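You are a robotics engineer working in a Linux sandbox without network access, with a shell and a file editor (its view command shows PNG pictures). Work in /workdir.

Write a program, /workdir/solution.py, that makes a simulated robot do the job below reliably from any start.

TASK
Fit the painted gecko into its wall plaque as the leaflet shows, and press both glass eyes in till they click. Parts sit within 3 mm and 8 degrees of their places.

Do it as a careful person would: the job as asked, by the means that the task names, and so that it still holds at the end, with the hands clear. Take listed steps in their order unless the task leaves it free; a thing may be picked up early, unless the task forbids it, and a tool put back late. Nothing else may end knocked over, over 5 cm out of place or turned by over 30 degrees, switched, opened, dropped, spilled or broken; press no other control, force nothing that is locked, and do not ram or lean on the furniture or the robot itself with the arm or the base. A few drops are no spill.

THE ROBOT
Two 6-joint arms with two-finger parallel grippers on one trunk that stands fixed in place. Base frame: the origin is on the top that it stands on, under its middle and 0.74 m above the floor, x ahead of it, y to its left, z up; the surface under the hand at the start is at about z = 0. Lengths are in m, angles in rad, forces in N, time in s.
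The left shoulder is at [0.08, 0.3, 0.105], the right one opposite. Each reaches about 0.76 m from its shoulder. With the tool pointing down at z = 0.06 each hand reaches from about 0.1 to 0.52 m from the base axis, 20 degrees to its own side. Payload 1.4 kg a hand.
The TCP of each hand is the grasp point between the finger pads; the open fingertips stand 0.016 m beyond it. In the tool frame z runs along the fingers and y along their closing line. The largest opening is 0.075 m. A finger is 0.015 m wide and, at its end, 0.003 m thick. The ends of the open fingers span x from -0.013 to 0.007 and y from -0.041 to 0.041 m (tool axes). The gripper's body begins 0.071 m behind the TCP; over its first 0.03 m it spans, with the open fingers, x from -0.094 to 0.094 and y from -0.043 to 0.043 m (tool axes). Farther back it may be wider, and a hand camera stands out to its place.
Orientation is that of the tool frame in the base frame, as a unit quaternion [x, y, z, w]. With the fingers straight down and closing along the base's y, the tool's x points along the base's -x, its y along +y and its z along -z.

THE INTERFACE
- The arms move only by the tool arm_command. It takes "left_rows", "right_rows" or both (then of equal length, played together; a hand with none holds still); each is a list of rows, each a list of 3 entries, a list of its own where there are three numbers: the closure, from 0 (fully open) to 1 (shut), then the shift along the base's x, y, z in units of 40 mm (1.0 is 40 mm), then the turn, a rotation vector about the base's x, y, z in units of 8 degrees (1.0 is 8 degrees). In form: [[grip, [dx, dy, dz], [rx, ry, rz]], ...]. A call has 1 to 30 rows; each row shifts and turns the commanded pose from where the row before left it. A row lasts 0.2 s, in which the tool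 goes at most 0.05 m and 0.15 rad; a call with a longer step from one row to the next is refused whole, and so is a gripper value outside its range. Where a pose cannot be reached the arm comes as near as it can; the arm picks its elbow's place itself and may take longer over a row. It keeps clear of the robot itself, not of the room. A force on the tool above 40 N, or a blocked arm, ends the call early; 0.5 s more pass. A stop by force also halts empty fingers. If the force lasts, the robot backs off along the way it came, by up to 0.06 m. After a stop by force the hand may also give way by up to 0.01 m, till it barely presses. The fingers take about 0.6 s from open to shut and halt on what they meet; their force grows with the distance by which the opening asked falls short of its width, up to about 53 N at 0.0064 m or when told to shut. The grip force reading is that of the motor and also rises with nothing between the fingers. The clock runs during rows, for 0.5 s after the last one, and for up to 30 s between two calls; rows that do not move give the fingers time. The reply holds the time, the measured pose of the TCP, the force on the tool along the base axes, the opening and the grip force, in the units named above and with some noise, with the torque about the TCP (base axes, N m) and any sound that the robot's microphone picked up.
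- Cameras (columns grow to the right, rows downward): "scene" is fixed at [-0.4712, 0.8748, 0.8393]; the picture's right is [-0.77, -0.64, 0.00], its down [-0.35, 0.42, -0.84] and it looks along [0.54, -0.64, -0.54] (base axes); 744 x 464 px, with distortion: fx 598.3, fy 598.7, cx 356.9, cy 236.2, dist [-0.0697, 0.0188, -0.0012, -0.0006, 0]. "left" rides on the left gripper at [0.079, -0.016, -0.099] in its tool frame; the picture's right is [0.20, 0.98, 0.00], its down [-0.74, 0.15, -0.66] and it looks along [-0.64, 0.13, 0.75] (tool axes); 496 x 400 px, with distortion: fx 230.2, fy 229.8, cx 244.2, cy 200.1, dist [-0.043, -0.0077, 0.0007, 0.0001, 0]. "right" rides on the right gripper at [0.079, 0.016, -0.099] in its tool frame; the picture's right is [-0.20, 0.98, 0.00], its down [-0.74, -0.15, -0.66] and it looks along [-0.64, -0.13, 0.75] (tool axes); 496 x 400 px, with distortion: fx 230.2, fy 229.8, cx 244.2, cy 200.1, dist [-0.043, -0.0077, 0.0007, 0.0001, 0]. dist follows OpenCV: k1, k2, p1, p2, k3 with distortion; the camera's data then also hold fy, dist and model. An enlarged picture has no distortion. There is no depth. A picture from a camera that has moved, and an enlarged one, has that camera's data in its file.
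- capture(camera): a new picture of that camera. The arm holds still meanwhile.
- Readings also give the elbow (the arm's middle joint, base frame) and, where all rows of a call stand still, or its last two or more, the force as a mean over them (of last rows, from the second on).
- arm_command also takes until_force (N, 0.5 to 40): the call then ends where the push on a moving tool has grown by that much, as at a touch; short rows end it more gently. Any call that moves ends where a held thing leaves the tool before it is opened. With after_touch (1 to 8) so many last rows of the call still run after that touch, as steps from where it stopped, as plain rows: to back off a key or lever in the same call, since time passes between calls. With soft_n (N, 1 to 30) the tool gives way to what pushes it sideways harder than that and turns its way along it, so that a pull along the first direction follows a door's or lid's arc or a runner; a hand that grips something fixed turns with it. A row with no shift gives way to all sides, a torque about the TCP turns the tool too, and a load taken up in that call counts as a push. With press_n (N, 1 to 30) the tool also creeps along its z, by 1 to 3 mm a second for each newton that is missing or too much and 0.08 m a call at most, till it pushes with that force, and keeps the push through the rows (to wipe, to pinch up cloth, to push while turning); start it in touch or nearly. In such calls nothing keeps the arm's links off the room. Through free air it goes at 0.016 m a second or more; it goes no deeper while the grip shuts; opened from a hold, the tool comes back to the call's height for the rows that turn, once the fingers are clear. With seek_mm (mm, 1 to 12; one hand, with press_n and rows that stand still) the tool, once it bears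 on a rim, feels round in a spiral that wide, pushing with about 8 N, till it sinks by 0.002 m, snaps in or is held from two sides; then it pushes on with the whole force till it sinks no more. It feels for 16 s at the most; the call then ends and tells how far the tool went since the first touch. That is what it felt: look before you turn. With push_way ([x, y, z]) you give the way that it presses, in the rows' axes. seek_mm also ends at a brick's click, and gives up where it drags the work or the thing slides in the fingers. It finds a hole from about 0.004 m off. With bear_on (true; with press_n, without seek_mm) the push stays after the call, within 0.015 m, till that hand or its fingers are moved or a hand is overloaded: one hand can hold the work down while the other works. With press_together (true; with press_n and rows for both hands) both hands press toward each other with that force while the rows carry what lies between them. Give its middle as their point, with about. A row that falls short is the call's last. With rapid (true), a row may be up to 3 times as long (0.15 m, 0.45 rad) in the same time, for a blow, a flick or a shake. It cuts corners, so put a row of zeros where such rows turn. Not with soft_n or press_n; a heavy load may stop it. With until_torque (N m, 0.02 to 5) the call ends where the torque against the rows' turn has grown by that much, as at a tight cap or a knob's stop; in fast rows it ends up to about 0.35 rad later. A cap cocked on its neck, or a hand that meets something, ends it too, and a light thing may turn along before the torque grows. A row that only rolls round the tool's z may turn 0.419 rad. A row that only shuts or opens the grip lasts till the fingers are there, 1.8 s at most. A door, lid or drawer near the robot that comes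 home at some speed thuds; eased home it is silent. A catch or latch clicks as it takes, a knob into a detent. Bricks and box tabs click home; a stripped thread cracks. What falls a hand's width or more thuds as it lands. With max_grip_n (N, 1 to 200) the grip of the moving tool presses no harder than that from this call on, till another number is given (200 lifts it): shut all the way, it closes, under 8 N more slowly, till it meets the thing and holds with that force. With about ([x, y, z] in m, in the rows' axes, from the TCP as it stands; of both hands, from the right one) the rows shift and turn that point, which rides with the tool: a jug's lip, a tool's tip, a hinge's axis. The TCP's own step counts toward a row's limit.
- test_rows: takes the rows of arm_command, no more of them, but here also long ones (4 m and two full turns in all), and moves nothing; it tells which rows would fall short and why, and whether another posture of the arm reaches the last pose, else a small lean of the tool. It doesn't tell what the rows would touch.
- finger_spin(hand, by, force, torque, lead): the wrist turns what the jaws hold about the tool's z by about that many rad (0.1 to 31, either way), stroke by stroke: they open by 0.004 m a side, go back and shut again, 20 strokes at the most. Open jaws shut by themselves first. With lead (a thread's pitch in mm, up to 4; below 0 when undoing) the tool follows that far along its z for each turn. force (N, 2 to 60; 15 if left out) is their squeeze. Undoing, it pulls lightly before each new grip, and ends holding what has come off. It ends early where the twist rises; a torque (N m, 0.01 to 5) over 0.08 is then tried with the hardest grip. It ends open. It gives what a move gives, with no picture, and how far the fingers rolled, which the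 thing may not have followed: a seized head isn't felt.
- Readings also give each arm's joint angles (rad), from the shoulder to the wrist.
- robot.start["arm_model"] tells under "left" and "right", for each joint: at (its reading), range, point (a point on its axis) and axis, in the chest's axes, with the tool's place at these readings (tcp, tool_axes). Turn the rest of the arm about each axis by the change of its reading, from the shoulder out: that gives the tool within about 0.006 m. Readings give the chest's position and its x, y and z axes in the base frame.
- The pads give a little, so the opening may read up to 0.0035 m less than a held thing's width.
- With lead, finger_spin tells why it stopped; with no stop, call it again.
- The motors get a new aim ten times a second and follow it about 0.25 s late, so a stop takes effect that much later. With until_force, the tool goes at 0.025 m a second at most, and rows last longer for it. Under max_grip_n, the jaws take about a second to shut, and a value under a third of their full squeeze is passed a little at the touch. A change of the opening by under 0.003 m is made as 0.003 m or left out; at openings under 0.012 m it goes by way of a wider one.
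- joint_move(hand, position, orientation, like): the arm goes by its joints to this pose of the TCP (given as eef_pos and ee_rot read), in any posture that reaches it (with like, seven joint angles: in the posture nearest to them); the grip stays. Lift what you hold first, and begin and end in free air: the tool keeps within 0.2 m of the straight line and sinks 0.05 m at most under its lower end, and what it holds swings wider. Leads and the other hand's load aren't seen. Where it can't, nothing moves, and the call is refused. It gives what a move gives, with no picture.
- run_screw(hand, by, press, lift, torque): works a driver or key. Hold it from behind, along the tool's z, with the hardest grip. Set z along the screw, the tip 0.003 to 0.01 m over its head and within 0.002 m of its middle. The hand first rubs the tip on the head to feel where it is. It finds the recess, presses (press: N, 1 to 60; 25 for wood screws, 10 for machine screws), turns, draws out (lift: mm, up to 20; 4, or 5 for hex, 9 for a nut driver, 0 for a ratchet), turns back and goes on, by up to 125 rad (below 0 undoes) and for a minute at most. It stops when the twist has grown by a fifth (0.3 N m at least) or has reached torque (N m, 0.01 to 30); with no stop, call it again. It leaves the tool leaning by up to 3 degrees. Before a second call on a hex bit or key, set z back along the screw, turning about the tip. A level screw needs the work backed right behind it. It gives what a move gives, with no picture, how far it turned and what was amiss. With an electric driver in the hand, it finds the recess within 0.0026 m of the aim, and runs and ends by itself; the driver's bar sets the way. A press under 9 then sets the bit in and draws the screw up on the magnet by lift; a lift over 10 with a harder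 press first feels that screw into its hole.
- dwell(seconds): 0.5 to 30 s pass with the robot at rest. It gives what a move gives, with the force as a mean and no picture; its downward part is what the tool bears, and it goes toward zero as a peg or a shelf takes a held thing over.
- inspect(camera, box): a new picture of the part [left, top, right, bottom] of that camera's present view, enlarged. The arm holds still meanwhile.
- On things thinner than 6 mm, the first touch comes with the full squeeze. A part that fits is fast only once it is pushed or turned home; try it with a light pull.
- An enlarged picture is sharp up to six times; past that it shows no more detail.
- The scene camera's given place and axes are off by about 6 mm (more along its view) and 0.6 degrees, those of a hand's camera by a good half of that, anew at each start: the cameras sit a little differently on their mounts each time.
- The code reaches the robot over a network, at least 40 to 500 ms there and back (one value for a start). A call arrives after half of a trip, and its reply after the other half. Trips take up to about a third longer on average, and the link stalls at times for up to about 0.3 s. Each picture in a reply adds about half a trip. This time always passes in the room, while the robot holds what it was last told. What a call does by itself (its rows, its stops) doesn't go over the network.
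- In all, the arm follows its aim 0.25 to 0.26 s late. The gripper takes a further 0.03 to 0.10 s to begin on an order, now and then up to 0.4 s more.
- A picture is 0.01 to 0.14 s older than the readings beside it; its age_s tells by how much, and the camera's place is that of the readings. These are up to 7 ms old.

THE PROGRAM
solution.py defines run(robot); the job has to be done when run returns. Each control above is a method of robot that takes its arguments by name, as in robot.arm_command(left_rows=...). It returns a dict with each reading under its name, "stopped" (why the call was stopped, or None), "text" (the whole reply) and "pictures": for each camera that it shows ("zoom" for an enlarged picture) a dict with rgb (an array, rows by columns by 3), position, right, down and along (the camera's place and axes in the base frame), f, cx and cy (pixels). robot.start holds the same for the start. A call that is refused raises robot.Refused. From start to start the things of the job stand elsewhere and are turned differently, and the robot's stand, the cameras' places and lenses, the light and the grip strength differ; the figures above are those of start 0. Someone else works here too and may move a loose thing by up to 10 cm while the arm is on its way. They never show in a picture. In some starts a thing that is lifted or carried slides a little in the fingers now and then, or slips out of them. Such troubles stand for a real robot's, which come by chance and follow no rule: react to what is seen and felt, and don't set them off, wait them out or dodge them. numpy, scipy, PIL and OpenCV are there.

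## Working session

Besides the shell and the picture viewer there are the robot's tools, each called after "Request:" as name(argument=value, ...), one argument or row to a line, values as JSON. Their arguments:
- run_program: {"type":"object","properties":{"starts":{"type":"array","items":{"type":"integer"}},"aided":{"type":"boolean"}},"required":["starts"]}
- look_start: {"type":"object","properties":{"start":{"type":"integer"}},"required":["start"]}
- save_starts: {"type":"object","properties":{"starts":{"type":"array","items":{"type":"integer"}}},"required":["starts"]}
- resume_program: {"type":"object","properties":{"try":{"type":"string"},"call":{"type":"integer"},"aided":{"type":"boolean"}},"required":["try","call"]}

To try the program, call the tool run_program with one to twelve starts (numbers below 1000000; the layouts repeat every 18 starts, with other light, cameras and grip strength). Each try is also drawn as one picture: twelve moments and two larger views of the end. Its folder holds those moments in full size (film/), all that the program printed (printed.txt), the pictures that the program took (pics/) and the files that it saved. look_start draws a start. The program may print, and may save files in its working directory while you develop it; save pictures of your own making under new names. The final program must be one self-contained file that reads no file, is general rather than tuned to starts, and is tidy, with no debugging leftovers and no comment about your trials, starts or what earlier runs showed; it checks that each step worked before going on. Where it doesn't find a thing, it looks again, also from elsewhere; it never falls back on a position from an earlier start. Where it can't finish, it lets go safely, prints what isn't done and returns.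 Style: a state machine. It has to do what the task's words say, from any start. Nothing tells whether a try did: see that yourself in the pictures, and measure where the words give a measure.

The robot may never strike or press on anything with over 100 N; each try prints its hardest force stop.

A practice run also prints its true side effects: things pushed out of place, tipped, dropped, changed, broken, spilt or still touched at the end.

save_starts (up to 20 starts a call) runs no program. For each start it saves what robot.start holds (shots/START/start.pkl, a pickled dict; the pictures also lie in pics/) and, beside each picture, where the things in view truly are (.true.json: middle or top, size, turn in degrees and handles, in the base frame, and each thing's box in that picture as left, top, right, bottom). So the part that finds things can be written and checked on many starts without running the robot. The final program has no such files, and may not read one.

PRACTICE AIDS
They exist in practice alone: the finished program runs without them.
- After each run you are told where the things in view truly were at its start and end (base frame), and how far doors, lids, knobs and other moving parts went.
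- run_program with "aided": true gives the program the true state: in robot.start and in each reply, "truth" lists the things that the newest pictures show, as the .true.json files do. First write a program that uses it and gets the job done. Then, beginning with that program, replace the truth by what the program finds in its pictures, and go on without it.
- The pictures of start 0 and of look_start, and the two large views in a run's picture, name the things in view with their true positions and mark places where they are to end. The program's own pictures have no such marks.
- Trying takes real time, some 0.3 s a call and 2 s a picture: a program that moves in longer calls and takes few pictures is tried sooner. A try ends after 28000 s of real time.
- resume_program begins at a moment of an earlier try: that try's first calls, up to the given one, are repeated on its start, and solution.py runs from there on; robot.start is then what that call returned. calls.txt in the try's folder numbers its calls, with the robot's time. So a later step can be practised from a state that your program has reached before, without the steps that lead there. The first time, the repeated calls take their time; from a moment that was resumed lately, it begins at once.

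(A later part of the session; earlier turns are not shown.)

```bash
cd /workdir; cat src/c_view.py src/d_parts.py src/e_table.py
```

```text
# --------------------------------------------------------------------------------------
# Pictures, and fitting known edges to them
# --------------------------------------------------------------------------------------

def blur(image, sigma):
    return cv2.GaussianBlur(image, (0, 0), sigma)


class View:
    """One picture with its lens and the camera's pose in the base frame."""

    def __init__(self, picture):
        self.rgb = picture["rgb"].astype(np.float32)
        self.size = np.array(self.rgb.shape[1::-1])
        self.focal = np.array([picture["f"], picture.get("fy", picture["f"])])
        self.centre = np.array([picture["cx"], picture["cy"]])
        self.dist = np.array(picture.get("dist", np.zeros(5)), float)
        u, _, v = np.linalg.svd(np.c_[picture["right"], picture["down"], picture["along"]])
        self.pose = pose(u @ v, picture["position"])
        self.hidden = np.zeros(self.rgb.shape[:2], np.uint8)  # where the robot or the leaflet is
        self.others = np.zeros_like(self.hidden)  # where the things are that are not looked for
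        red, green, blue = np.moveaxis(blur(self.rgb, 0.6), 2, 0)
        self.red = red
        self.leaf, self.warm = green - red, red - blue
        self.green = (green - np.maximum(red, blue)) / (red + green + blue + 40)
        self.amber = (red - blue) / (red + blue + 30)

    def pixels(self, points):
        """Where points in the camera's frame show."""
        depth = np.maximum(points[..., 2], 1e-3)
        x, y = points[..., 0] / depth, points[..., 1] / depth
        if self.dist.any():
            k1, k2, p1, p2, k3 = self.dist
            r = np.minimum(x * x + y * y, 3.0)
            x, y = (x * k + 2 * p1 * x * y + p2 * (r + 2 * x * x),
                    y * k + 2 * p2 * x * y + p1 * (r + 2 * y * y))
        return np.clip(np.stack([x, y], -1) * self.focal + self.centre, -9000, 9000)

    def shows(self, points):
        """Where points in the base frame show."""
        return self.pixels(apply(inv(self.pose), points))

    def rays(self, pixels):
        """Unit directions in the camera's frame through pixels."""
        pixels = np.asarray(pixels, float)
        ideal = (pixels.reshape(-1, 1, 2) - self.centre) / self.focal
        ideal = cv2.undistortPoints(ideal, np.eye(3), self.dist)[:, 0]
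        return unit(at_height(ideal, 1.0)).reshape(pixels.shape[:-1] + (3,))

    def on_level(self, pixels, z):
        """The points at a height in the base frame that pixels show."""
        rays = self.rays(pixels) @ self.pose[:3, :3].T
        run = (z - self.pose[2, 3]) / np.minimum(rays[..., 2], -1e-3)
        return self.pose[:3, 3] + rays * run[..., None]

    @staticmethod
    def sample(image, pixels):
        flat = pixels.reshape(-1, 2)
        values = ndimage.map_coordinates(image, flat.T[::-1], order=1, mode="nearest")
        return values.reshape(pixels.shape[:-1])

    def open_at(self, pixels, hidden=None, border=2):
        """Which pixels lie in the picture with nothing known in front of them."""
        hidden = self.hidden if hidden is None else hidden
        inside = ((pixels >= border) & (pixels <= self.size - 1 - border)).all(-1)
        index = np.clip(np.rint(pixels).astype(int), 0, self.size - 1)
        return inside & (hidden[index[..., 1], index[..., 0]] == 0)

    def fill_hull(self, mask, points):
        points = points[points[:, 2] > 0.01]
        if len(points) < 3:
            return
        hull = cv2.convexHull(self.pixels(points).astype(np.float32))
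        cv2.fillConvexPoly(mask, np.rint(hull).astype(np.int32), 1)

    def fill_prism(self, mask, M, outline, bottom, top):
        """Draw an upright prism that has the pose M in the camera's frame."""
        if M[2, 3] < 0.5 * norm(M[:3, 3]):
            return
        low, high = (np.rint(self.pixels(apply(M, at_height(outline, z)))).astype(np.int32)
                     for z in (bottom, top))
        cv2.fillPoly(mask, [high], 1)
        for wall in np.stack([low, np.roll(low, -1, 0), np.roll(high, -1, 0), high], 1):
            cv2.fillConvexPoly(mask, wall, 1)


class Edges:
    """Points on a thing's edges: across each, along its normal, a channel rises."""

    def __init__(self, points, tangents, normals, channel, contrast, sigma, hidden=None):
        self.points, self.tangents, self.normals = points, tangents, normals
        self.channel, self.contrast, self.sigma, self.hidden = channel, contrast, sigma, hidden

    def measure(self, view, M, reach):
        """Look across each open point; give the points, their directions, the finds and hits."""
        seen = apply(M, self.points)
        here = view.pixels(seen)
        along = unit(view.pixels(apply(M, self.points + 1e-4 * self.tangents)) - here)
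        across = np.c_[along[:, 1], -along[:, 0]]
        step = view.pixels(apply(M, self.points + 1e-4 * self.normals)) - here
        across *= np.sign((across * step).sum(1))[:, None]
        keep = (seen[:, 2] > 0.02) & view.open_at(here, self.hidden)
        keep &= view.open_at(here + 2 * across, self.hidden)
        keep &= view.open_at(here - 2 * across, self.hidden)
        if not keep.any():
            return self.points[keep], across[keep], here[keep], np.zeros(0, bool)
        here, across = here[keep], across[keep]
        span = np.clip(reach * view.focal[0] / seen[keep, 2], 1.5, 40)
        offsets = np.arange(-np.ceil(span.max()) - 3, np.ceil(span.max()) + 3.1, 0.5)
        line = here[:, None] + offsets[:, None] * across[:, None]
        profile = view.sample(self.channel, line)
        rise = ndimage.gaussian_filter1d(profile, 1.6, axis=1, order=1, mode="nearest") * 6
        nearness = np.where(abs(offsets) <= span[:, None], 1 - 0.5 * (offsets / span[:, None]) ** 2, 0)
        peaks = (rise >= np.roll(rise, 1, 1)) & (rise > np.roll(rise, -1, 1))
        merit = rise * nearness * peaks * view.open_at(line, self.hidden)
        best = np.clip(merit.argmax(1), 1, len(offsets) - 2)
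        rows = np.arange(len(best))
        before, peak, after = (rise[rows, best + k] for k in (-1, 0, 1))
        fraction = np.clip(0.5 * (after - before) / (2 * peak - before - after + 1e-9), -1, 1)
        found = here + (offsets[best] + 0.5 * fraction)[:, None] * across
        return self.points[keep], across, found, (merit[rows, best] > 0) & (peak > self.contrast)


class Fit:
    """A thing's pose in the camera's frame, its weight, and how well each kind of edge agrees."""

    def __init__(self, M, information, counts, shares):
        self.M, self.information, self.counts, self.shares = M, information, counts, shares
        self.count = int(sum(counts))
        self.share = np.dot(counts, shares) / max(self.count, 1)


def fit_edges(view, edges_at, M, reaches, prior, spread):
    """Refine the pose M on the edges that edges_at(M) lists, held loosely to a prior pose."""
    stiffness = np.diag(1 / np.asarray(spread, float) ** 2) if np.ndim(spread) == 1 else spread
    for reach in reaches:
        groups = edges_at(M)
        measured = [group.measure(view, M, reach) for group in groups]
        points, across, found, hits = (np.concatenate(column) for column in zip(*measured))
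        kinds = np.concatenate([np.full(len(m[0]), i) for i, m in enumerate(measured)])
        sigma = np.array([group.sigma for group in groups])[kinds]
        if hits.sum() < 6:
            return Fit(M, np.zeros((6, 6)), [0] * len(groups), [0] * len(groups))
        for softness in (1.0, 0.6, 0.4, 0.4):
            seen = apply(M, points)
            scale = view.focal[0] / seen[:, 2]
            error = ((view.pixels(seen) - found) * across).sum(1)
            slope = np.c_[across, -(across * seen[:, :2]).sum(1) / seen[:, 2]] * scale[:, None]
            slope = slope @ M[:3, :3]
            jacobian = np.c_[slope, np.cross(points, slope)]
            cutoff = np.maximum(1.6 * softness * reach * scale, 3 * sigma)
            weight = hits * np.maximum(1 - (error / cutoff) ** 2, 0) ** 2 / sigma ** 2
            information = (jacobian.T * weight) @ jacobian
            pull = (jacobian.T * weight) @ error + stiffness @ untwist(inv(prior) @ M)
            M = M @ twist(-np.linalg.solve(information + stiffness, pull))
    agrees = hits & (abs(error) < np.maximum(0.0005 * scale, 0.8))
    counts = [(kinds == i).sum() for i in range(len(groups))]
    shares = [agrees[kinds == i].sum() / max(count, 1) for i, count in enumerate(counts)]
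    return Fit(M, information, counts, shares)


def score_poses(view, image, poses, probes, weights):
    """For many poses in the camera's frame, the weighted sum of an image at a thing's probes."""
    padded = np.pad(np.where(view.hidden > 0, 0, image), 1).astype(np.float32)
    scores = []
    for chunk in np.array_split(poses.astype(np.float32), 1 + len(poses) * len(probes) // 500000):
        seen = probes.astype(np.float32) @ chunk[:, :3, :3].transpose(0, 2, 1) + chunk[:, None, :3, 3]
        index = np.clip(view.pixels(seen) + 1.5, 0, view.size + 1).astype(np.int32)
        scores.append(padded[index[..., 1], index[..., 0]] @ weights)
    return np.concatenate(scores)


def slid_poses(M, reach, step, turns=(0.0,), axes=None):
    """The pose M shifted over a grid and turned, within its own level or that of given axes."""
    axes = M[:3, :3] if axes is None else axes
    run = np.arange(-round(reach / step), round(reach / step) + 1) * step
    shifts = at_height(np.stack(np.meshgrid(run, run), -1).reshape(-1, 2), 0) @ axes.T
    poses = np.array([pose(rot(axes[:, 2] * turn) @ M[:3, :3], M[:3, 3]) for turn in turns])
    poses = np.repeat(poses[:, None], len(shifts), 1)
    poses[:, :, :3, 3] += shifts
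    return poses.reshape(-1, 4, 4)


# --------------------------------------------------------------------------------------
# The gecko's parts: recognised by their painted dots, measured by dots and outline
# --------------------------------------------------------------------------------------

GREEN = 0.02  # from here on View.green is the gecko's paint


def upright_edges(points, normals, z, *measuring):
    normals = at_height(normals, 0)
    return Edges(at_height(points, z), np.cross(UP, normals), normals, *measuring)


def triangles(points, neighbours, reach):
    """Counter-clockwise triples of points near each other that do not lie on a line."""
    distances = norm(points[:, None] - points)
    found = set()
    for i, row in enumerate(distances):
        near = [j for j in np.argsort(row)[1:neighbours + 1] if row[j] < reach]
        found.update(tuple(sorted((i, j, k))) for j, k in itertools.combinations(near, 2))
    triples = np.array(sorted(found), int).reshape(-1, 3)
    areas = np.linalg.det(points[triples[:, 1:]] - points[triples[:, :1]])
    triples[areas < 0] = triples[areas < 0, ::-1]
    return triples[abs(areas) > 3e-5]


def painted_dots(view):
    """The pixels of the yellow and orange spots that have green paint, or its glare, round them."""
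    paint = (view.green > GREEN) & (view.hidden == 0)
    if paint.sum() < 30:
        return np.zeros((0, 2))
    spots = view.on_level(np.argwhere(paint)[::7, ::-1], 0.02) - view.pose[:3, 3]
    scale = view.focal[0] / np.percentile(spots @ view.pose[:3, 2], 10)
    size = int(np.clip(0.005 * scale, 3, 30)) * 2 + 1
    disc = cv2.getStructuringElement(cv2.MORPH_ELLIPSE, (size, size))
    paint = (view.green > 0.3 * GREEN) & (cv2.dilate(paint.astype(np.uint8), disc, iterations=2) > 0)
    pixels = []
    for image in (view.warm - view.leaf, -2000 * np.clip(view.green, -GREEN, 0.6 * GREEN)):
        bright = cv2.morphologyEx(image, cv2.MORPH_TOPHAT, disc)
        local = cv2.dilate(bright, np.ones((size // 2 | 1,) * 2, np.uint8))
        labels, _ = ndimage.label((bright > np.maximum(14, 0.5 * local)) & (view.hidden == 0))
        for label, box in enumerate(ndimage.find_objects(labels), 1):
            box = tuple(slice(max(span.start - 3, 0), span.stop + 3) for span in box)
            spot = labels[box] == label
            if spot.sum() < max(3, (0.001 * scale) ** 2) or not paint[box].any():
                continue
            ring = ndimage.binary_dilation(spot, iterations=3) & ~ndimage.binary_dilation(spot)
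            if paint[box][ring].mean() > 0.6 and paint[box][spot].mean() < 0.7:
                pixel = np.add(ndimage.center_of_mass(bright[box] * spot), (box[0].start, box[1].start))[::-1]
                if all(norm(pixel - other) > 0.002 * scale for other in pixels):
                    pixels.append(pixel)
    return np.array(pixels).reshape(-1, 2)


class Part:
    """One piece of the gecko; pose is where it was last seen, seat where it lies in the plaque."""

    resting = pose(position=HALF * UP)

    def __init__(self, name):
        place, self.outline, dots = map(millimetres, SHAPES[name])
        self.name, self.pose, self.seat = name, None, None
        self.place = pose(position=(*place[0], BOARD))
        self.dots, self.radii = dots[:, :2], dots[:, 2]
        self.rim, self.outward = along_outline(self.outline, 0.0015)
        self.radius = norm(self.outline).max()
        self.corners = np.r_[at_height(self.outline, HALF), at_height(self.outline, -HALF)]
        self.cloud = np.vstack([at_height(filled(self.outline, 0.0015), z) for z in (HALF, -HALF)]
                               + [at_height(self.rim, z) for z in np.linspace(-HALF, HALF, 11)])
        self.rings = (self.dots[:, None] + self.radii[:, None, None] * circle(12)).reshape(-1, 2)
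        self.inward = np.tile(-circle(12), (len(dots), 1))
        triples = triangles(self.dots, 7, 0.06)
        self.triples = np.vstack([np.roll(triples, k, 1) for k in range(3)])

    def alike(self):
        return self.pose[None]

    def hide(self, view, mask, M):
        view.fill_prism(mask, M, self.outline, -HALF, HALF)

    def skyline(self, view, M):
        """Which points of the top's outline have nothing green behind them."""
        own = view.others.copy()
        self.hide(view, own, M)
        beyond = self.rim + self.outward * max(0.0012, 2.5 * M[2, 3] / view.focal[0])
        away = ((inv(M)[:2, 3] - self.rim) * self.outward).sum(1) < 0
        return away & view.open_at(view.pixels(apply(M, at_height(beyond, HALF))), own)

    def edges(self, view, M):
        sky = self.skyline(view, M)
        return [upright_edges(self.rings, self.inward, HALF, view.red, 14, 0.3),
                upright_edges(self.rim[sky], -self.outward[sky], HALF - 0.0004, view.leaf, 12, 0.7)]

    def best_of(self, view, poses):
        """Of many similar poses, the one whose paint and dots match the picture best."""
        inside = (self.rim - 0.0015 * self.outward)[::2]
        inside = inside[(norm(inside[:, None] - self.dots) > self.radii + 0.001).all(1)]
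        outside = (self.rim + 0.002 * self.outward)[self.skyline(view, poses[len(poses) // 2])][::2]
        weights = np.r_[np.ones(len(inside)), -np.ones(len(outside)), np.full(len(self.dots), -6)]
        image = blur(np.clip(view.green / GREEN - 0.8, -1, 1), 0.0004 * view.focal[0] / poses[0, 2, 3])
        probes = at_height(np.r_[inside, outside, self.dots], HALF)
        return poses[score_poses(view, image, poses, probes, weights).argmax()]

    def refine(self, view, M, spread=(0.01,) * 3 + (0.3,) * 3):
        """The fit from a close guess, or None unless dots and outline both agree."""
        fit = fit_edges(view, lambda M: self.edges(view, M), M, (0.002, 0.0015, 0.001, 0.0007), M, spread)
        enough = fit.counts[0] >= 20 and fit.counts[1] >= 10
        return fit if enough and fit.shares[0] > 0.7 and fit.shares[1] > 0.55 else None

    def follow(self, view, M, reach=0.006):
        """The fit from a guess that may be off by some millimetres and degrees."""
        poses = slid_poses(M, reach, 0.001, np.arange(-9, 10, 3) * DEG)
        return self.refine(view, self.best_of(view, poses)) or self.recognise(view, painted_dots(view))

    def matches(self, view, spots):
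        """Likely pairings of the dots with spots on a level, from triangles that fit rigidly."""
        seen = triangles(spots, 4, 0.05)
        if not len(seen):
            return
        own = np.linalg.inv(self.dots[self.triples[:, 1:]] - self.dots[self.triples[:, :1]])
        maps = own[:, None] @ (spots[seen[:, 1:]] - spots[seen[:, :1]])
        rays = unit(at_height(spots[seen[:, 0]], 0.02) - view.pose[:3, 3])[:, :2]
        metric = maps @ (np.eye(2) - rays[:, :, None] * rays[:, None]) @ maps.swapaxes(-1, -2)
        least, most = np.moveaxis(np.sqrt(abs(np.linalg.eigvalsh(metric))), -1, 0)
        i, j = np.nonzero((abs(most - 1) < 0.2) & (least > 0.25))
        if not len(i):
            return
        offsets = self.dots - self.dots[self.triples[i, :1]]
        misses, nearest = KDTree(spots).query(offsets @ maps[i, j] + spots[seen[j, :1]])
        merit = np.maximum(1 - (misses / (0.0015 + 0.04 * norm(offsets))) ** 2, 0)
        tried = set()
        for k in np.argsort(0.5 * abs(most[i, j] - 1) - merit.sum(1))[:40]:
            paired = np.flatnonzero(merit[k] > 0)
            key = (*paired, *nearest[k, paired])
            if len(paired) >= max(3, min(len(self.dots) // 2 + 1, 7)) and key not in tried:
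                tried.add(key)
                yield paired, nearest[k, paired]

    def recognise(self, view, pixels):
        """Find the part anywhere in the picture by the pattern of the dots at these pixels."""
        if len(pixels) < 3:
            return None
        rays = view.rays(pixels)
        ideal = rays[:, :2] / rays[:, 2:]
        paint = np.clip(view.green / GREEN - 0.8, -1, 1)
        inside = at_height(self.rim - 0.002 * self.outward, HALF)
        guesses = []
        for own, seen in itertools.islice(self.matches(view, view.on_level(pixels, 0.02)[:, :2]), 12):
            lens = (at_height(self.dots[own], 0), ideal[seen], np.eye(3), None)
            if len(own) == 3:
                _, turns, shifts = cv2.solveP3P(*lens, flags=cv2.SOLVEPNP_AP3P)
            else:
                _, turns, shifts, _ = cv2.solvePnPGeneric(*lens, flags=cv2.SOLVEPNP_IPPE)
            for turn, shift in zip(turns, shifts):
                M = twist(np.r_[shift.ravel(), turn.ravel()]) @ pose(position=-HALF * UP)
                if np.isfinite(M).all() and -0.04 < (view.pose @ M)[2, 3] < 0.12:
                    covered = score_poses(view, paint, M[None], inside, np.ones(len(inside)))[0]
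                    guesses.append((len(own) / len(self.dots) + covered / len(inside), M))
        guesses.sort(key=lambda guess: -guess[0])
        fits = [self.refine(view, M) for merit, M in guesses[:4] if merit > 0.8]
        return max(filter(None, fits), key=lambda fit: sum(fit.shares), default=None)


# --------------------------------------------------------------------------------------
# The flat things: plaque, boards and leaflet, found by their patterns as seen from above
# --------------------------------------------------------------------------------------

CORNER = np.array([0.0, -0.8])  # of the stretch of table that is searched and mapped
EXTENT = np.array([0.8, 1.6])
CELL = 0.003
PLAQUE_OUTLINE = rectangle(0.31, 0.188)
BOARD_OUTLINE = rectangle(0.21, 0.26)
LEAFLET_WIDTH, LEAFLET_DEPTH, LEAFLET_HEIGHT, LEAFLET_LEAN = 0.42, 0.2, 0.27, 0.5


def from_above(view, image, z):
    """An image laid onto a level of the table, rows along y, and where the view reaches."""
    x, y = np.meshgrid(*(CORNER[k] + np.arange(0, EXTENT[k], CELL) for k in (0, 1)))
    seen = apply(inv(view.pose), np.stack([x, y, np.full_like(x, z)], -1))
    pixels = view.pixels(seen)
    reached = view.open_at(pixels) & (seen[..., 2] > 0.4 * norm(seen))
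    return view.sample(image, pixels).astype(np.float32), reached


def green_patches(view):
    """For each patch of paint that no known part explains, the points that it covers."""
    known, _ = from_above(view, view.others.astype(np.float32), 0.018)
    paint, reached = from_above(view, (view.green > GREEN).astype(np.float32), 0.018)
    paint = (blur(paint * reached, 1) > 0.5) & ~ndimage.binary_dilation(known > 0.5, iterations=3)
    labels, count = ndimage.label(paint)
    patches = [CORNER + np.argwhere(labels == label)[:, ::-1] * CELL for label in range(1, count + 1)]
    return [at_height(patch, 0.018) for patch in patches if len(patch) > 30]


def find_pattern(image, layers, yaws, z):
    """The level pose at which polygons with given values match a map best, and the score."""
    half = int(max(norm(polygon).max() for polygon, _ in layers) / CELL) + 1
    padded, best = np.pad(image.astype(np.float32), half), (-np.inf, None)
    for yaw in yaws:
        pattern = np.zeros((2 * half + 1,) * 2, np.float32)
        for polygon, value in layers:
            corners = polygon @ rot_z(yaw)[:2, :2].T / CELL + half
            cv2.fillPoly(pattern, [np.rint(corners * 8).astype(np.int32)], value, shift=3)
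        _, score, _, cell = cv2.minMaxLoc(cv2.matchTemplate(padded, pattern, cv2.TM_CCORR))
        score /= abs(pattern).sum()
        if score > best[0]:
            best = score, flat_pose(*(CORNER + np.array(cell) * CELL), z, yaw)
    return best


def paleness(views, z):
    """A map that is 1 on paper and boards, -1 on wood and 0 where no view reaches."""
    total = weight = 0
    for view in views:
        red, blue = view.rgb[..., 0], view.rgb[..., 2]
        pale, reached = from_above(view, np.clip((blue / (red + 20) - 0.66) / 0.06, -1, 1), z)
        total, weight = total + pale * reached, weight + reached
    return total / np.maximum(weight, 1)


def find_leaflet(views):
    """The middle of the leaflet's front foot, with x pointing behind it, or None."""
    layers = [(rectangle(0.04, LEAFLET_WIDTH + 0.06) + (0.002, 0), -1),
              (rectangle(0.022, LEAFLET_WIDTH) + (0.011, 0), 1.4)]
    pale = paleness(views, 0)
    pale[:, :int(0.3 / CELL)] = 0
    score, foot = find_pattern(pale, layers, np.arange(-30, 31) * DEG, 0)
    return foot if score > 0.3 else None


def leaflet_corners(foot):
    ridge = LEAFLET_HEIGHT * LEAFLET_LEAN
    profile = [(0, 0), (ridge, LEAFLET_HEIGHT), (LEAFLET_DEPTH, 0)]
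    return apply(foot, [(x, side * LEAFLET_WIDTH / 2, z) for x, z in profile for side in (1, -1)])


def find_boards(views):
    pale, boards = paleness(views, BOARD), []
    layers = [(BOARD_OUTLINE * 1.12, -1), (BOARD_OUTLINE, 1), (BOARD_OUTLINE * 0.88, 0.15)]
    for _ in range(2):
        score, board = find_pattern(pale, layers, np.arange(-90, 90, 2) * DEG, 0)
        if score > 0.3:
            boards.append(board)
            corners = (apply(board, at_height(BOARD_OUTLINE, 0))[:, :2] - CORNER) / CELL
            cv2.fillPoly(pale, [corners.astype(np.int32)], -1)
    return boards


class Plaque:
    """Measured by the rim of its recess and by the dots of the parts that lie in it."""

    def __init__(self, parts):
        self.pose, self.parts = None, parts
        self.rim, self.outward = along_outline(RECESS, 0.0015)

    def seated(self):
        return [part for part in self.parts if part.seat is not None]

    def darkness(self, view):
        return np.where(view.green > GREEN, 0.5, 1.0).astype(np.float32) * view.red

    def edges(self, view, M):
        hidden = view.hidden | view.others
        for part in self.seated():
            part.hide(view, hidden, M @ part.seat)
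        near = ((inv(M)[:2, 3] - self.rim) * self.outward).sum(1) > 0
        groups = [upright_edges(self.rim[side], self.outward[side], HALF, view.red, 20, sigma, hidden)
                  for side, sigma in ((near, 0.3), (~near, 0.7))]
        for part in self.seated():
            points = apply(part.seat, at_height(part.rings, HALF))
            normals = at_height(part.inward, 0) @ part.seat[:3, :3].T
            groups.append(Edges(points, np.cross(UP, normals), normals, view.red, 14, 0.6))
        return groups

    def follow(self, view, M, reach=0.008, spread=(0.01,) * 3 + (0.02,) * 3):
        """The fit from a guess that may be off by as much as reach, or None."""
        dark = self.darkness(view)
        shown = view.pixels(apply(M, at_height(self.rim, HALF)))
        shown = shown[view.open_at(shown)]
        if len(shown) < 30:
            return None
        image = np.clip((blur(dark, 1.5) - view.sample(blur(dark, 12), shown).mean()) / 40, -1, 1)
        band = 0.002 + reach / 12
        probes = np.r_[(self.rim + band * self.outward)[::3], (self.rim - band * self.outward)[::3]]
        weights = np.repeat([1.0, -1.0], len(probes) // 2)
        poses = slid_poses(M, reach, reach / 8, np.linspace(-4, 4, 7) * reach)
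        start = poses[score_poses(view, image, poses, at_height(probes, HALF), weights).argmax()]
        reaches = np.geomspace(0.001 + reach / 4, 0.0008, 6)
        fit = fit_edges(view, lambda M: self.edges(view, M), start, reaches, M, spread)
        return fit if fit.count > 60 and fit.share > 0.6 else None

    def recognise(self, view):
        """Find the plaque anywhere in the picture."""
        dark, reached = from_above(view, self.darkness(view), 2 * HALF)
        around = blur(dark * reached, 10) / (blur(reached.astype(np.float32), 10) + 1e-6)
        image = np.clip((dark / (around + 1) - 1) / 0.2, -1, 1) * reached
        layers = [(PLAQUE_OUTLINE * 0.92, 0.3), (RECESS, -1)]
        _, guess = find_pattern(image, layers, np.arange(0, 360, 4) * DEG, HALF)
        return self.follow(view, inv(view.pose) @ guess, 0.02, (0.03,) * 3 + (0.06,) * 3)
```

```bash
cd /workdir; cat src/f_eyes.py src/h_room.py src/i_plan.py
```

```text
# --------------------------------------------------------------------------------------
# The glass eyes. An eye's frame has its origin under the glass and z towards the pupil.
# --------------------------------------------------------------------------------------

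def turned(profile):
    """Points on the surface that a list of radii and heights in mm sweeps round z."""
    return np.vstack([at_height(radius * circle(20), z) for radius, z in millimetres(profile)])


GLASS = turned("6,0 5.8,6.5 4.7,9 2.9,10.5")
PEG = turned("2.3,0 2.3,-4.2 1.3,-6.2")
PUPIL = turned("2.5,10.8")
EYE_RADIUS, EYE_TOP, PEG_LENGTH = 0.006, 0.011, 0.0062
EYE_MIDDLE = np.array([0, 0, 0.005])
HOLDER_TOP = 0.018


def silhouette(view, M, points, *measuring):
    """The edges of a convex thing as the camera sees it, with normals pointing inward."""
    hull = points[cv2.convexHull(view.pixels(apply(M, points)).astype(np.float32), returnPoints=False)[:, 0]]
    sides = np.roll(hull, -1, 0) - hull
    rays = unit(hull - inv(M)[:3, 3])
    ends = np.cumsum(norm(np.cross(sides, rays)))
    stations = np.arange(0.0003, ends[-1], 0.0006)
    side = np.searchsorted(ends, stations)
    spots = hull[side] + sides[side] * (1 - (ends[side] - stations) / np.diff(ends, prepend=0)[side])[:, None]
    normals = unit(np.cross(sides[side], rays[side]))
    normals *= np.sign(((points.mean(0) - spots) * normals).sum(1))[:, None]
    return Edges(spots, unit(sides[side]), normals, *measuring)


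def amber_spots(view):
    """Where on the table something small and amber shows, the most striking first."""
    amber, reached = from_above(view, view.amber, 0.015)
    paint, _ = from_above(view, (view.green > GREEN).astype(np.float32), 0.015)
    amber = np.where(reached, amber, 0)
    peaks = (blur(amber, 1.0) - np.maximum(blur(amber, 4), 0.25)) * (blur(paint, 2) < 0.25)
    found = np.argwhere((peaks == cv2.dilate(peaks, np.ones((7, 7), np.uint8))) & (peaks > 0.07))
    found = found[np.argsort(-peaks[tuple(found.T)])]
    return at_height(CORNER + found[:, ::-1] * CELL, 0.015)


class Eye:
    """One glass eye; pose is where it was last seen, socket the hole that it is in."""

    name, radius = "eye", 0.011
    resting = pose(rot_y(-88 * DEG), EYE_RADIUS * UP)
    corners = np.r_[GLASS, PEG]
    cloud = np.linspace(corners, EYE_MIDDLE, 6).reshape(-1, 3)

    def __init__(self):
        self.pose, self.seat, self.home = None, None, False
        self.sightings = []

    def standing(self):
        return tilt_of(self.pose) < 45 * DEG

    def alike(self):
        """The poses that the eye's turning round its own axis allows a grip to start from."""
        return self.pose @ yaws(24 if self.standing() else 1)

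    @staticmethod
    def hide(view, mask, M):
        view.fill_hull(mask, apply(M, np.r_[GLASS, PEG]))

    @staticmethod
    def edges(view, M, peg):
        facing = unit(inv(M)[:3, 3])[2]
        stem, glass = view.hidden.copy(), view.hidden.copy()
        if peg:
            view.fill_hull(stem, apply(M, PEG))
        view.fill_hull(glass, apply(M, GLASS * 1.1 - (0, 0, 0.0005)))
        pupil = silhouette(view, M, PUPIL, -view.red, 30, 0.3, None if facing > 0.3 else glass)
        return [silhouette(view, M, GLASS, view.amber, 0.06, 0.6, stem), pupil,
                silhouette(view, M, PEG, view.amber, 0.04, 1.5, glass if peg else glass + 1)]

    def refine(self, view, M, spread, peg=True):
        """The fit from a close guess, or None unless the glass and the pupil agree."""
        reaches = (0.003, 0.002, 0.0015, 0.001, 0.0007, 0.0007)
        fit = fit_edges(view, lambda M: self.edges(view, M, peg), M, reaches, M, spread)
        inside = view.pixels(apply(fit.M, EYE_MIDDLE + at_height(0.004 * circle(12), 0)))
        amber = np.median(view.sample(view.amber, inside)) > 0.38
        pupil = fit.counts[1] < 8 or fit.shares[1] > 0.6
        return fit if amber and pupil and fit.counts[0] > 20 and fit.shares[0] > 0.7 else None

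    def recognise(self, view, point):
        """Fit an eye, standing or lying any way round, to the amber nearest to a point."""
        seen = apply(inv(view.pose), point)
        scale = view.focal[0] / seen[2]
        rows, columns = np.indices(view.amber.shape)
        distance = norm(np.dstack([columns, rows]) - view.pixels(seen)) / scale
        merit = blur(np.clip(view.amber - 0.3, 0, 0.25) * (view.hidden == 0), 0.003 * scale)
        row, column = np.unravel_index((merit * np.exp(-(distance / 0.04) ** 2)).argmax(), merit.shape)
        middle = view.on_level((column, row), point[2])
        starts = [(np.eye(3), (0.02, 0.02, 0.01, 0.03, 0.03, 0.03), False)]
        starts += [(rot_z(yaw) @ rot_y(-88 * DEG), (0.01, 0.02, 0.02, 0.4, 0.03, 0.03), True)
                   for yaw in np.arange(0, 360, 30) * DEG]
        fits = [self.refine(view, inv(view.pose) @ pose(axes, middle - axes @ EYE_MIDDLE), spread, peg)
                for axes, spread, peg in starts]
        return max(filter(None, fits), key=lambda fit: np.dot(fit.counts, 2 * np.array(fit.shares) - 1), default=None)


# --------------------------------------------------------------------------------------
# The room above the table, and ways through it
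# --------------------------------------------------------------------------------------

MAP_CORNER, MAP_SIZE, MAP_CELL = np.array([-0.3, -0.95]), np.array([1200, 1900]), 0.001
FIXTURES = [((0, 0), 0.05, 1.0), ((0.06, 0.3), 0.05, 0.15), ((0.06, -0.3), 0.05, 0.15)]  # the robot's
HOVER = 0.045  # how far over a thing's place a hand arrives and leaves


class Terrain:
    """Maps of heights: the bare ground, everything on it, and that with a safety margin."""

    def __init__(self, world, without=None):
        self.exact = np.zeros(MAP_SIZE[::-1], np.float32)
        for board in world.boards:
            self.block(board, BOARD_OUTLINE, BOARD)
        if world.plaque.pose is not None:
            self.block(world.plaque.pose, PLAQUE_OUTLINE, 2 * HALF)
            self.block(world.plaque.pose, RECESS, BOARD)
        self.ground = self.exact.copy()
        for point in world.suspects:
            self.block(pose(position=point), 0.03 * circle(16), 0.035)
        for thing in world.things():
            if thing is not without and thing.pose is not None:
                cloud = apply(thing.pose, thing.cloud)
                np.maximum.at(self.exact, self.cells(cloud), cloud[:, 2])
        if world.leaflet is not None:
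            for z in np.arange(0, LEAFLET_HEIGHT, 0.005):
                depth = LEAFLET_DEPTH - z * LEAFLET_LEAN
                outline = rectangle(depth, LEAFLET_WIDTH + 0.02) + (LEAFLET_DEPTH - depth / 2, 0)
                self.block(world.leaflet, outline, z + 0.005)
        for middle, radius, height in FIXTURES:
            self.block(pose(position=(*middle, 0)), radius * circle(16), height)
        self.exact = cv2.dilate(self.exact, np.ones((3, 3), np.uint8))
        self.wide = cv2.dilate(self.exact, np.ones((21, 21), np.uint8))

    def block(self, T, outline, height):
        corners = (apply(T, at_height(outline, 0))[:, :2] - MAP_CORNER) / MAP_CELL
        cv2.fillPoly(self.exact, [np.rint(corners).astype(np.int32)], float(height))

    @staticmethod
    def cells(points):
        index = np.clip((points[..., :2] - MAP_CORNER) / MAP_CELL + 0.5, 0, MAP_SIZE - 1).astype(np.int32)
        return index[..., 1], index[..., 0]

    def headroom(self, heights, tools, points):
        """How far points that ride with the tool stay over a map, for each of the tool's poses."""
        placed = apply(tools, points)
        return (placed[..., 2] - heights[self.cells(placed)]).min(-1)

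    def route(self, hand, goal, load):
        """Joint angles to sweep through so that hand and load keep clear, or None."""
        points = np.r_[finger_points(hand.width())[::3], HOUSING, load]
        start, shares = hand.joints(), np.linspace(0, 1, 50)

        def clear(first, last):
            room = self.headroom(self.wide, hand.true_pose(np.linspace(first, last, len(shares))), points)
            needed = np.full(len(shares), 0.015)
            if first is start:
                needed = np.minimum(needed, room[0] - 0.002 + 0.05 * shares)
            if last is goal:
                needed = np.minimum(needed, room[-1] - 0.002 + 0.05 * shares[::-1])
            return (room >= needed).all()

        if clear(start, goal):
            return [goal]
        random = np.random.default_rng(0)
        vias = np.linspace(start, goal, 300) + random.normal(0, 1, (300, 6)) * random.uniform(0.05, 0.5, (300, 1))
        vias = vias[hand.leeway(hand.true_pose(vias)) > 0.03]
        vias = vias[((vias > JOINT_LOW) & (vias < JOINT_HIGH)).all(1)]
        vias = vias[np.argsort(norm(vias - (start + goal) / 2))]
        outward = [via for via in vias if clear(start, via)]
        inward = [via for via in vias if clear(via, goal)]
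        pairs = itertools.product(outward[:25], inward[:25])
        for first, last in sorted(pairs, key=lambda pair: norm(pair[0] - pair[1])):
            if clear(first, last):
                return [first, last, goal]
        return None

    def viewpoints(self, hand, point, distance, room=0.02):
        """The tool's poses from which its camera sees a point aslant, over the fingers."""
        axes = (yaws(24)[:, None, :3, :3] @ DOWN @ rot_y(np.array([0, -12, -24, -36]) * DEG)).reshape(-1, 3, 3)
        spot = hand.mount[:3, 3] + distance * unit(np.array([-0.47, 0, 1]))
        tools = pose(axes, point - axes @ spot)
        points = np.r_[finger_points(WIDEST)[::3], HOUSING]
        margins = at_height(room * circle(8), 0)[:, None]
        clear = self.headroom(self.wide, shifted(tools, margins), points).min(0) > room
        return tools[clear & (hand.leeway(tools) > 0.06)]


def spread_out(hand, tools, count):
    """Of the tool's poses the nearest to the present one, then those that differ most."""
    joints = hand.joints_for(tools)
    chosen = [norm(joints - hand.joints()).argmin()] if len(tools) else []
    while len(chosen) < min(count, len(tools)):
        chosen.append(norm(joints[:, None] - joints[chosen]).min(1).argmax())
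    return list(tools[chosen])


# --------------------------------------------------------------------------------------
# Which hand takes a thing how, and where it can put it
# --------------------------------------------------------------------------------------

PAD = np.linspace(*np.linspace(FINGER[:2, 0], FINGER[:2, 3], 30, axis=1), 50).reshape(-1, 3)
GAPS = (0.001, 0.003, 0.005, 0.007, 0.009)  # between a pad and what it is about to take
DETOUR = 2.0  # the cost of setting a thing down on its way


@dataclass
class Grip:
    """The tool's pose in a thing's frame, and how awkward it is to carry and to fit it so."""
    tool: np.ndarray
    width: float
    cost: float
    fitting_cost: float = 0.0


@dataclass
class Move:
    """A hand takes a thing at the tool's pose pick and brings the thing to the pose goal."""
    cost: float
    hand: Hand
    grip: Grip
    goal: np.ndarray
    final: bool
    pick: np.ndarray = None
    gap: float = 0.0


def pinch(lean, depth):
    """The tool's pose with the pads round the origin, reaching so far under it."""
    axes = DOWN @ rot_y(lean)
    pad = PAD @ axes.T
    low = pad[:, 2].min()
    return pose(axes, (-pad[pad[:, 2] < low + depth, 0].mean(), 0, -depth - low))


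def part_grips(part):
    grips = []
    for rank, (x, y, angle, width) in enumerate(millimetres(GRIPS[part.name])):
        for flip, lean, depth in itertools.product((-90, 90), (-36, -24, -12, 0, 12, 24), (0.0085, 0.006)):
            tool = flat_pose(x, y, HALF, (1000 * angle + flip) * DEG) @ pinch(lean * DEG, depth)
            cost = 0.3 * ((lean + 4) / 20) ** 2 + 0.3 * rank + 0.6 * (depth < 0.008)
            grips.append(Grip(tool, width, cost, 0.5 * rank))
    return grips


def eye_grips():
    """From above when it stands; when it lies, from above or so aslant that it can be stood up."""
    width = 2 * EYE_RADIUS
    grips = [Grip(raised(pinch(lean * DEG, 0.007), 0.008), width, 0.3 * (lean / 20) ** 2) for lean in (-24, -12, 0, 12)]
    for flip in (0, np.pi):
        def lying(lean):
            return inv(Eye.resting) @ flat_pose(-0.004, 0, 0.009, flip) @ pinch(lean * DEG, 0.008)

        grips += [Grip(lying(lean), width, 0.3 * (lean / 24) ** 2, np.inf) for lean in range(-48, 25, 12)]
        for lean in (34, 37, 40, 43) if flip else (-43, -46, -49):
            tool = lying(lean)
            grips.append(Grip(raised(tool, -0.0025 - apply(tool, PAD)[:, 2].min()), width, 0.0 if flip else 1.0))
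    return grips


class Planner:
    """Weighs the ways to bring one thing to one of its seats, or else nearer to that."""

    def __init__(self, world, thing, seats):
        self.world, self.thing, self.seats = world, thing, seats
        self.terrain = Terrain(world, without=thing)
        self.grips = eye_grips() if isinstance(thing, Eye) else part_grips(thing)

    def stance(self, hand, tools):
        """The cost of the tool's poses for the arm and for the gripper's body."""
        leeway = np.minimum(hand.leeway(tools), hand.leeway(raised(tools, HOVER)))
        costs = np.where(leeway > 0.03, 0.03 / np.maximum(leeway - 0.02, 0.01), np.inf)
        within = np.isfinite(costs)
        room = self.terrain.headroom(self.terrain.wide, tools[within], HOUSING)
        costs[within] += np.where(room > 0.003, 0.003 / np.maximum(room, 0.003), np.inf)
        for failed_hand, tool in self.world.setbacks:
            if failed_hand is hand:
                costs += 1.5 * (norm(tools[:, :3, 3] - tool[:3, 3]) < 0.02) * (norm(rotvec(inv(tool) @ tools)) < 0.3)
        return costs

    def gap(self, tools, width):
        """How far the fingers can open beside a thing at each of the tool's poses."""
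        free = [self.terrain.headroom(self.terrain.exact, tools, finger_points(width + 2 * gap)) > -0.0005
                for gap in GAPS]
        return np.r_[0, GAPS][np.cumprod(free, 0).sum(0)]

    def fitting(self, hand, grip):
        """The cost of the best seat with a grip, and that seat."""
        if not len(self.seats):
            return np.inf, None
        tools = self.seats @ grip.tool
        costs = self.stance(hand, tools) + grip.fitting_cost
        if np.isfinite(costs).any():
            costs += np.interp(self.gap(raised(tools, 0.003), grip.width), (0, 0.001, 0.005), (6, 1.5, 0))
        return costs.min(), self.seats[costs.argmin()]

    @cached_property
    def stops(self):
        """Poses for the thing on free, level ground, and the cost of the way on from each."""
        spots = at_height(grid(np.arange(0.1, 0.5, 0.02), np.arange(-0.5, 0.51, 0.02)), 0)
        disc = at_height(filled((self.thing.radius + 0.015) * circle(16), 0.005), 0)
        cells = self.terrain.cells(spots[:, None] + disc)
        spots[:, 2] = self.terrain.ground[cells].min(1)
        free = (self.terrain.exact[cells].max(1) < spots[:, 2] + 0.001) & (spots[:, 2] < BOARD + 0.001)
        for holder in self.world.holders:
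            free &= norm(spots - holder) > self.thing.radius + 0.075
        stops = (pose(position=spots[free])[:, None] @ yaws(18) @ self.thing.resting).reshape(-1, 4, 4)
        onward = np.full(len(stops), 8.0) + 10 * norm(stops[:, :2, 3] - self.world.plaque.pose[:2, 3])
        for hand in self.world.hands:
            costs = [self.fitting(hand, grip)[0] + grip.cost for grip in self.grips]
            for k in np.argsort(costs)[:6]:
                if np.isfinite(costs[k]):
                    onward = np.minimum(onward, costs[k] + self.stance(hand, stops @ self.grips[k].tool))
        return stops, onward

    def stopping(self, hand, grip):
        """The cost of the best stop with a grip, and that stop."""
        stops, onward = self.stops
        costs = DETOUR + onward + self.stance(hand, stops @ grip.tool)
        costs += norm(stops[:, :2, 3] - self.thing.pose[:2, 3])
        return costs.min(), stops[costs.argmin()]

    def onward(self, hand, grip, may_stop=True):
        cost, goal = self.fitting(hand, grip)
        move = Move(cost, hand, grip, goal, True)
        if may_stop and cost > DETOUR + 1:
            cost, goal = self.stopping(hand, grip)
            move = min(move, Move(cost, hand, grip, goal, False), key=lambda move: move.cost)
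        return move

    def picks(self):
        """The ways to take the thing where it is, the easiest first."""
        picks = []
        for hand, grip in itertools.product(self.world.hands, self.grips):
            tools = self.thing.alike() @ grip.tool
            costs = self.stance(hand, tools) + grip.cost
            if np.isfinite(costs).any():
                gaps = self.gap(tools, grip.width)
                costs += np.interp(gaps, (0, 0.001, 0.003, 0.005, 0.009), (9, 5, 2, 0.6, 0))
                costs += 0.3 * norm(rotvec(inv(hand.tool()) @ tools)).clip(0, 0.5)
                best = costs.argmin()
                picks.append((costs[best], hand, grip, tools[best], np.clip(gaps[best] - 0.002, 0.0025, 0.007)))
        return sorted(picks, key=lambda pick: pick[0])

    def plan(self):
        """The best move, or None."""
        picks, moves = self.picks(), []
        for may_stop, options in ((False, picks), (True, picks[:12])):
            for cost, hand, grip, tool, gap in options:
                if all(move.cost > cost + may_stop * (DETOUR + 1) for move in moves):
                    move = self.onward(hand, grip, may_stop)
                    move.cost, move.pick, move.gap = move.cost + cost, tool, gap
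                    moves.append(move)
        return min((move for move in moves if np.isfinite(move.cost)), key=lambda move: move.cost, default=None)
```

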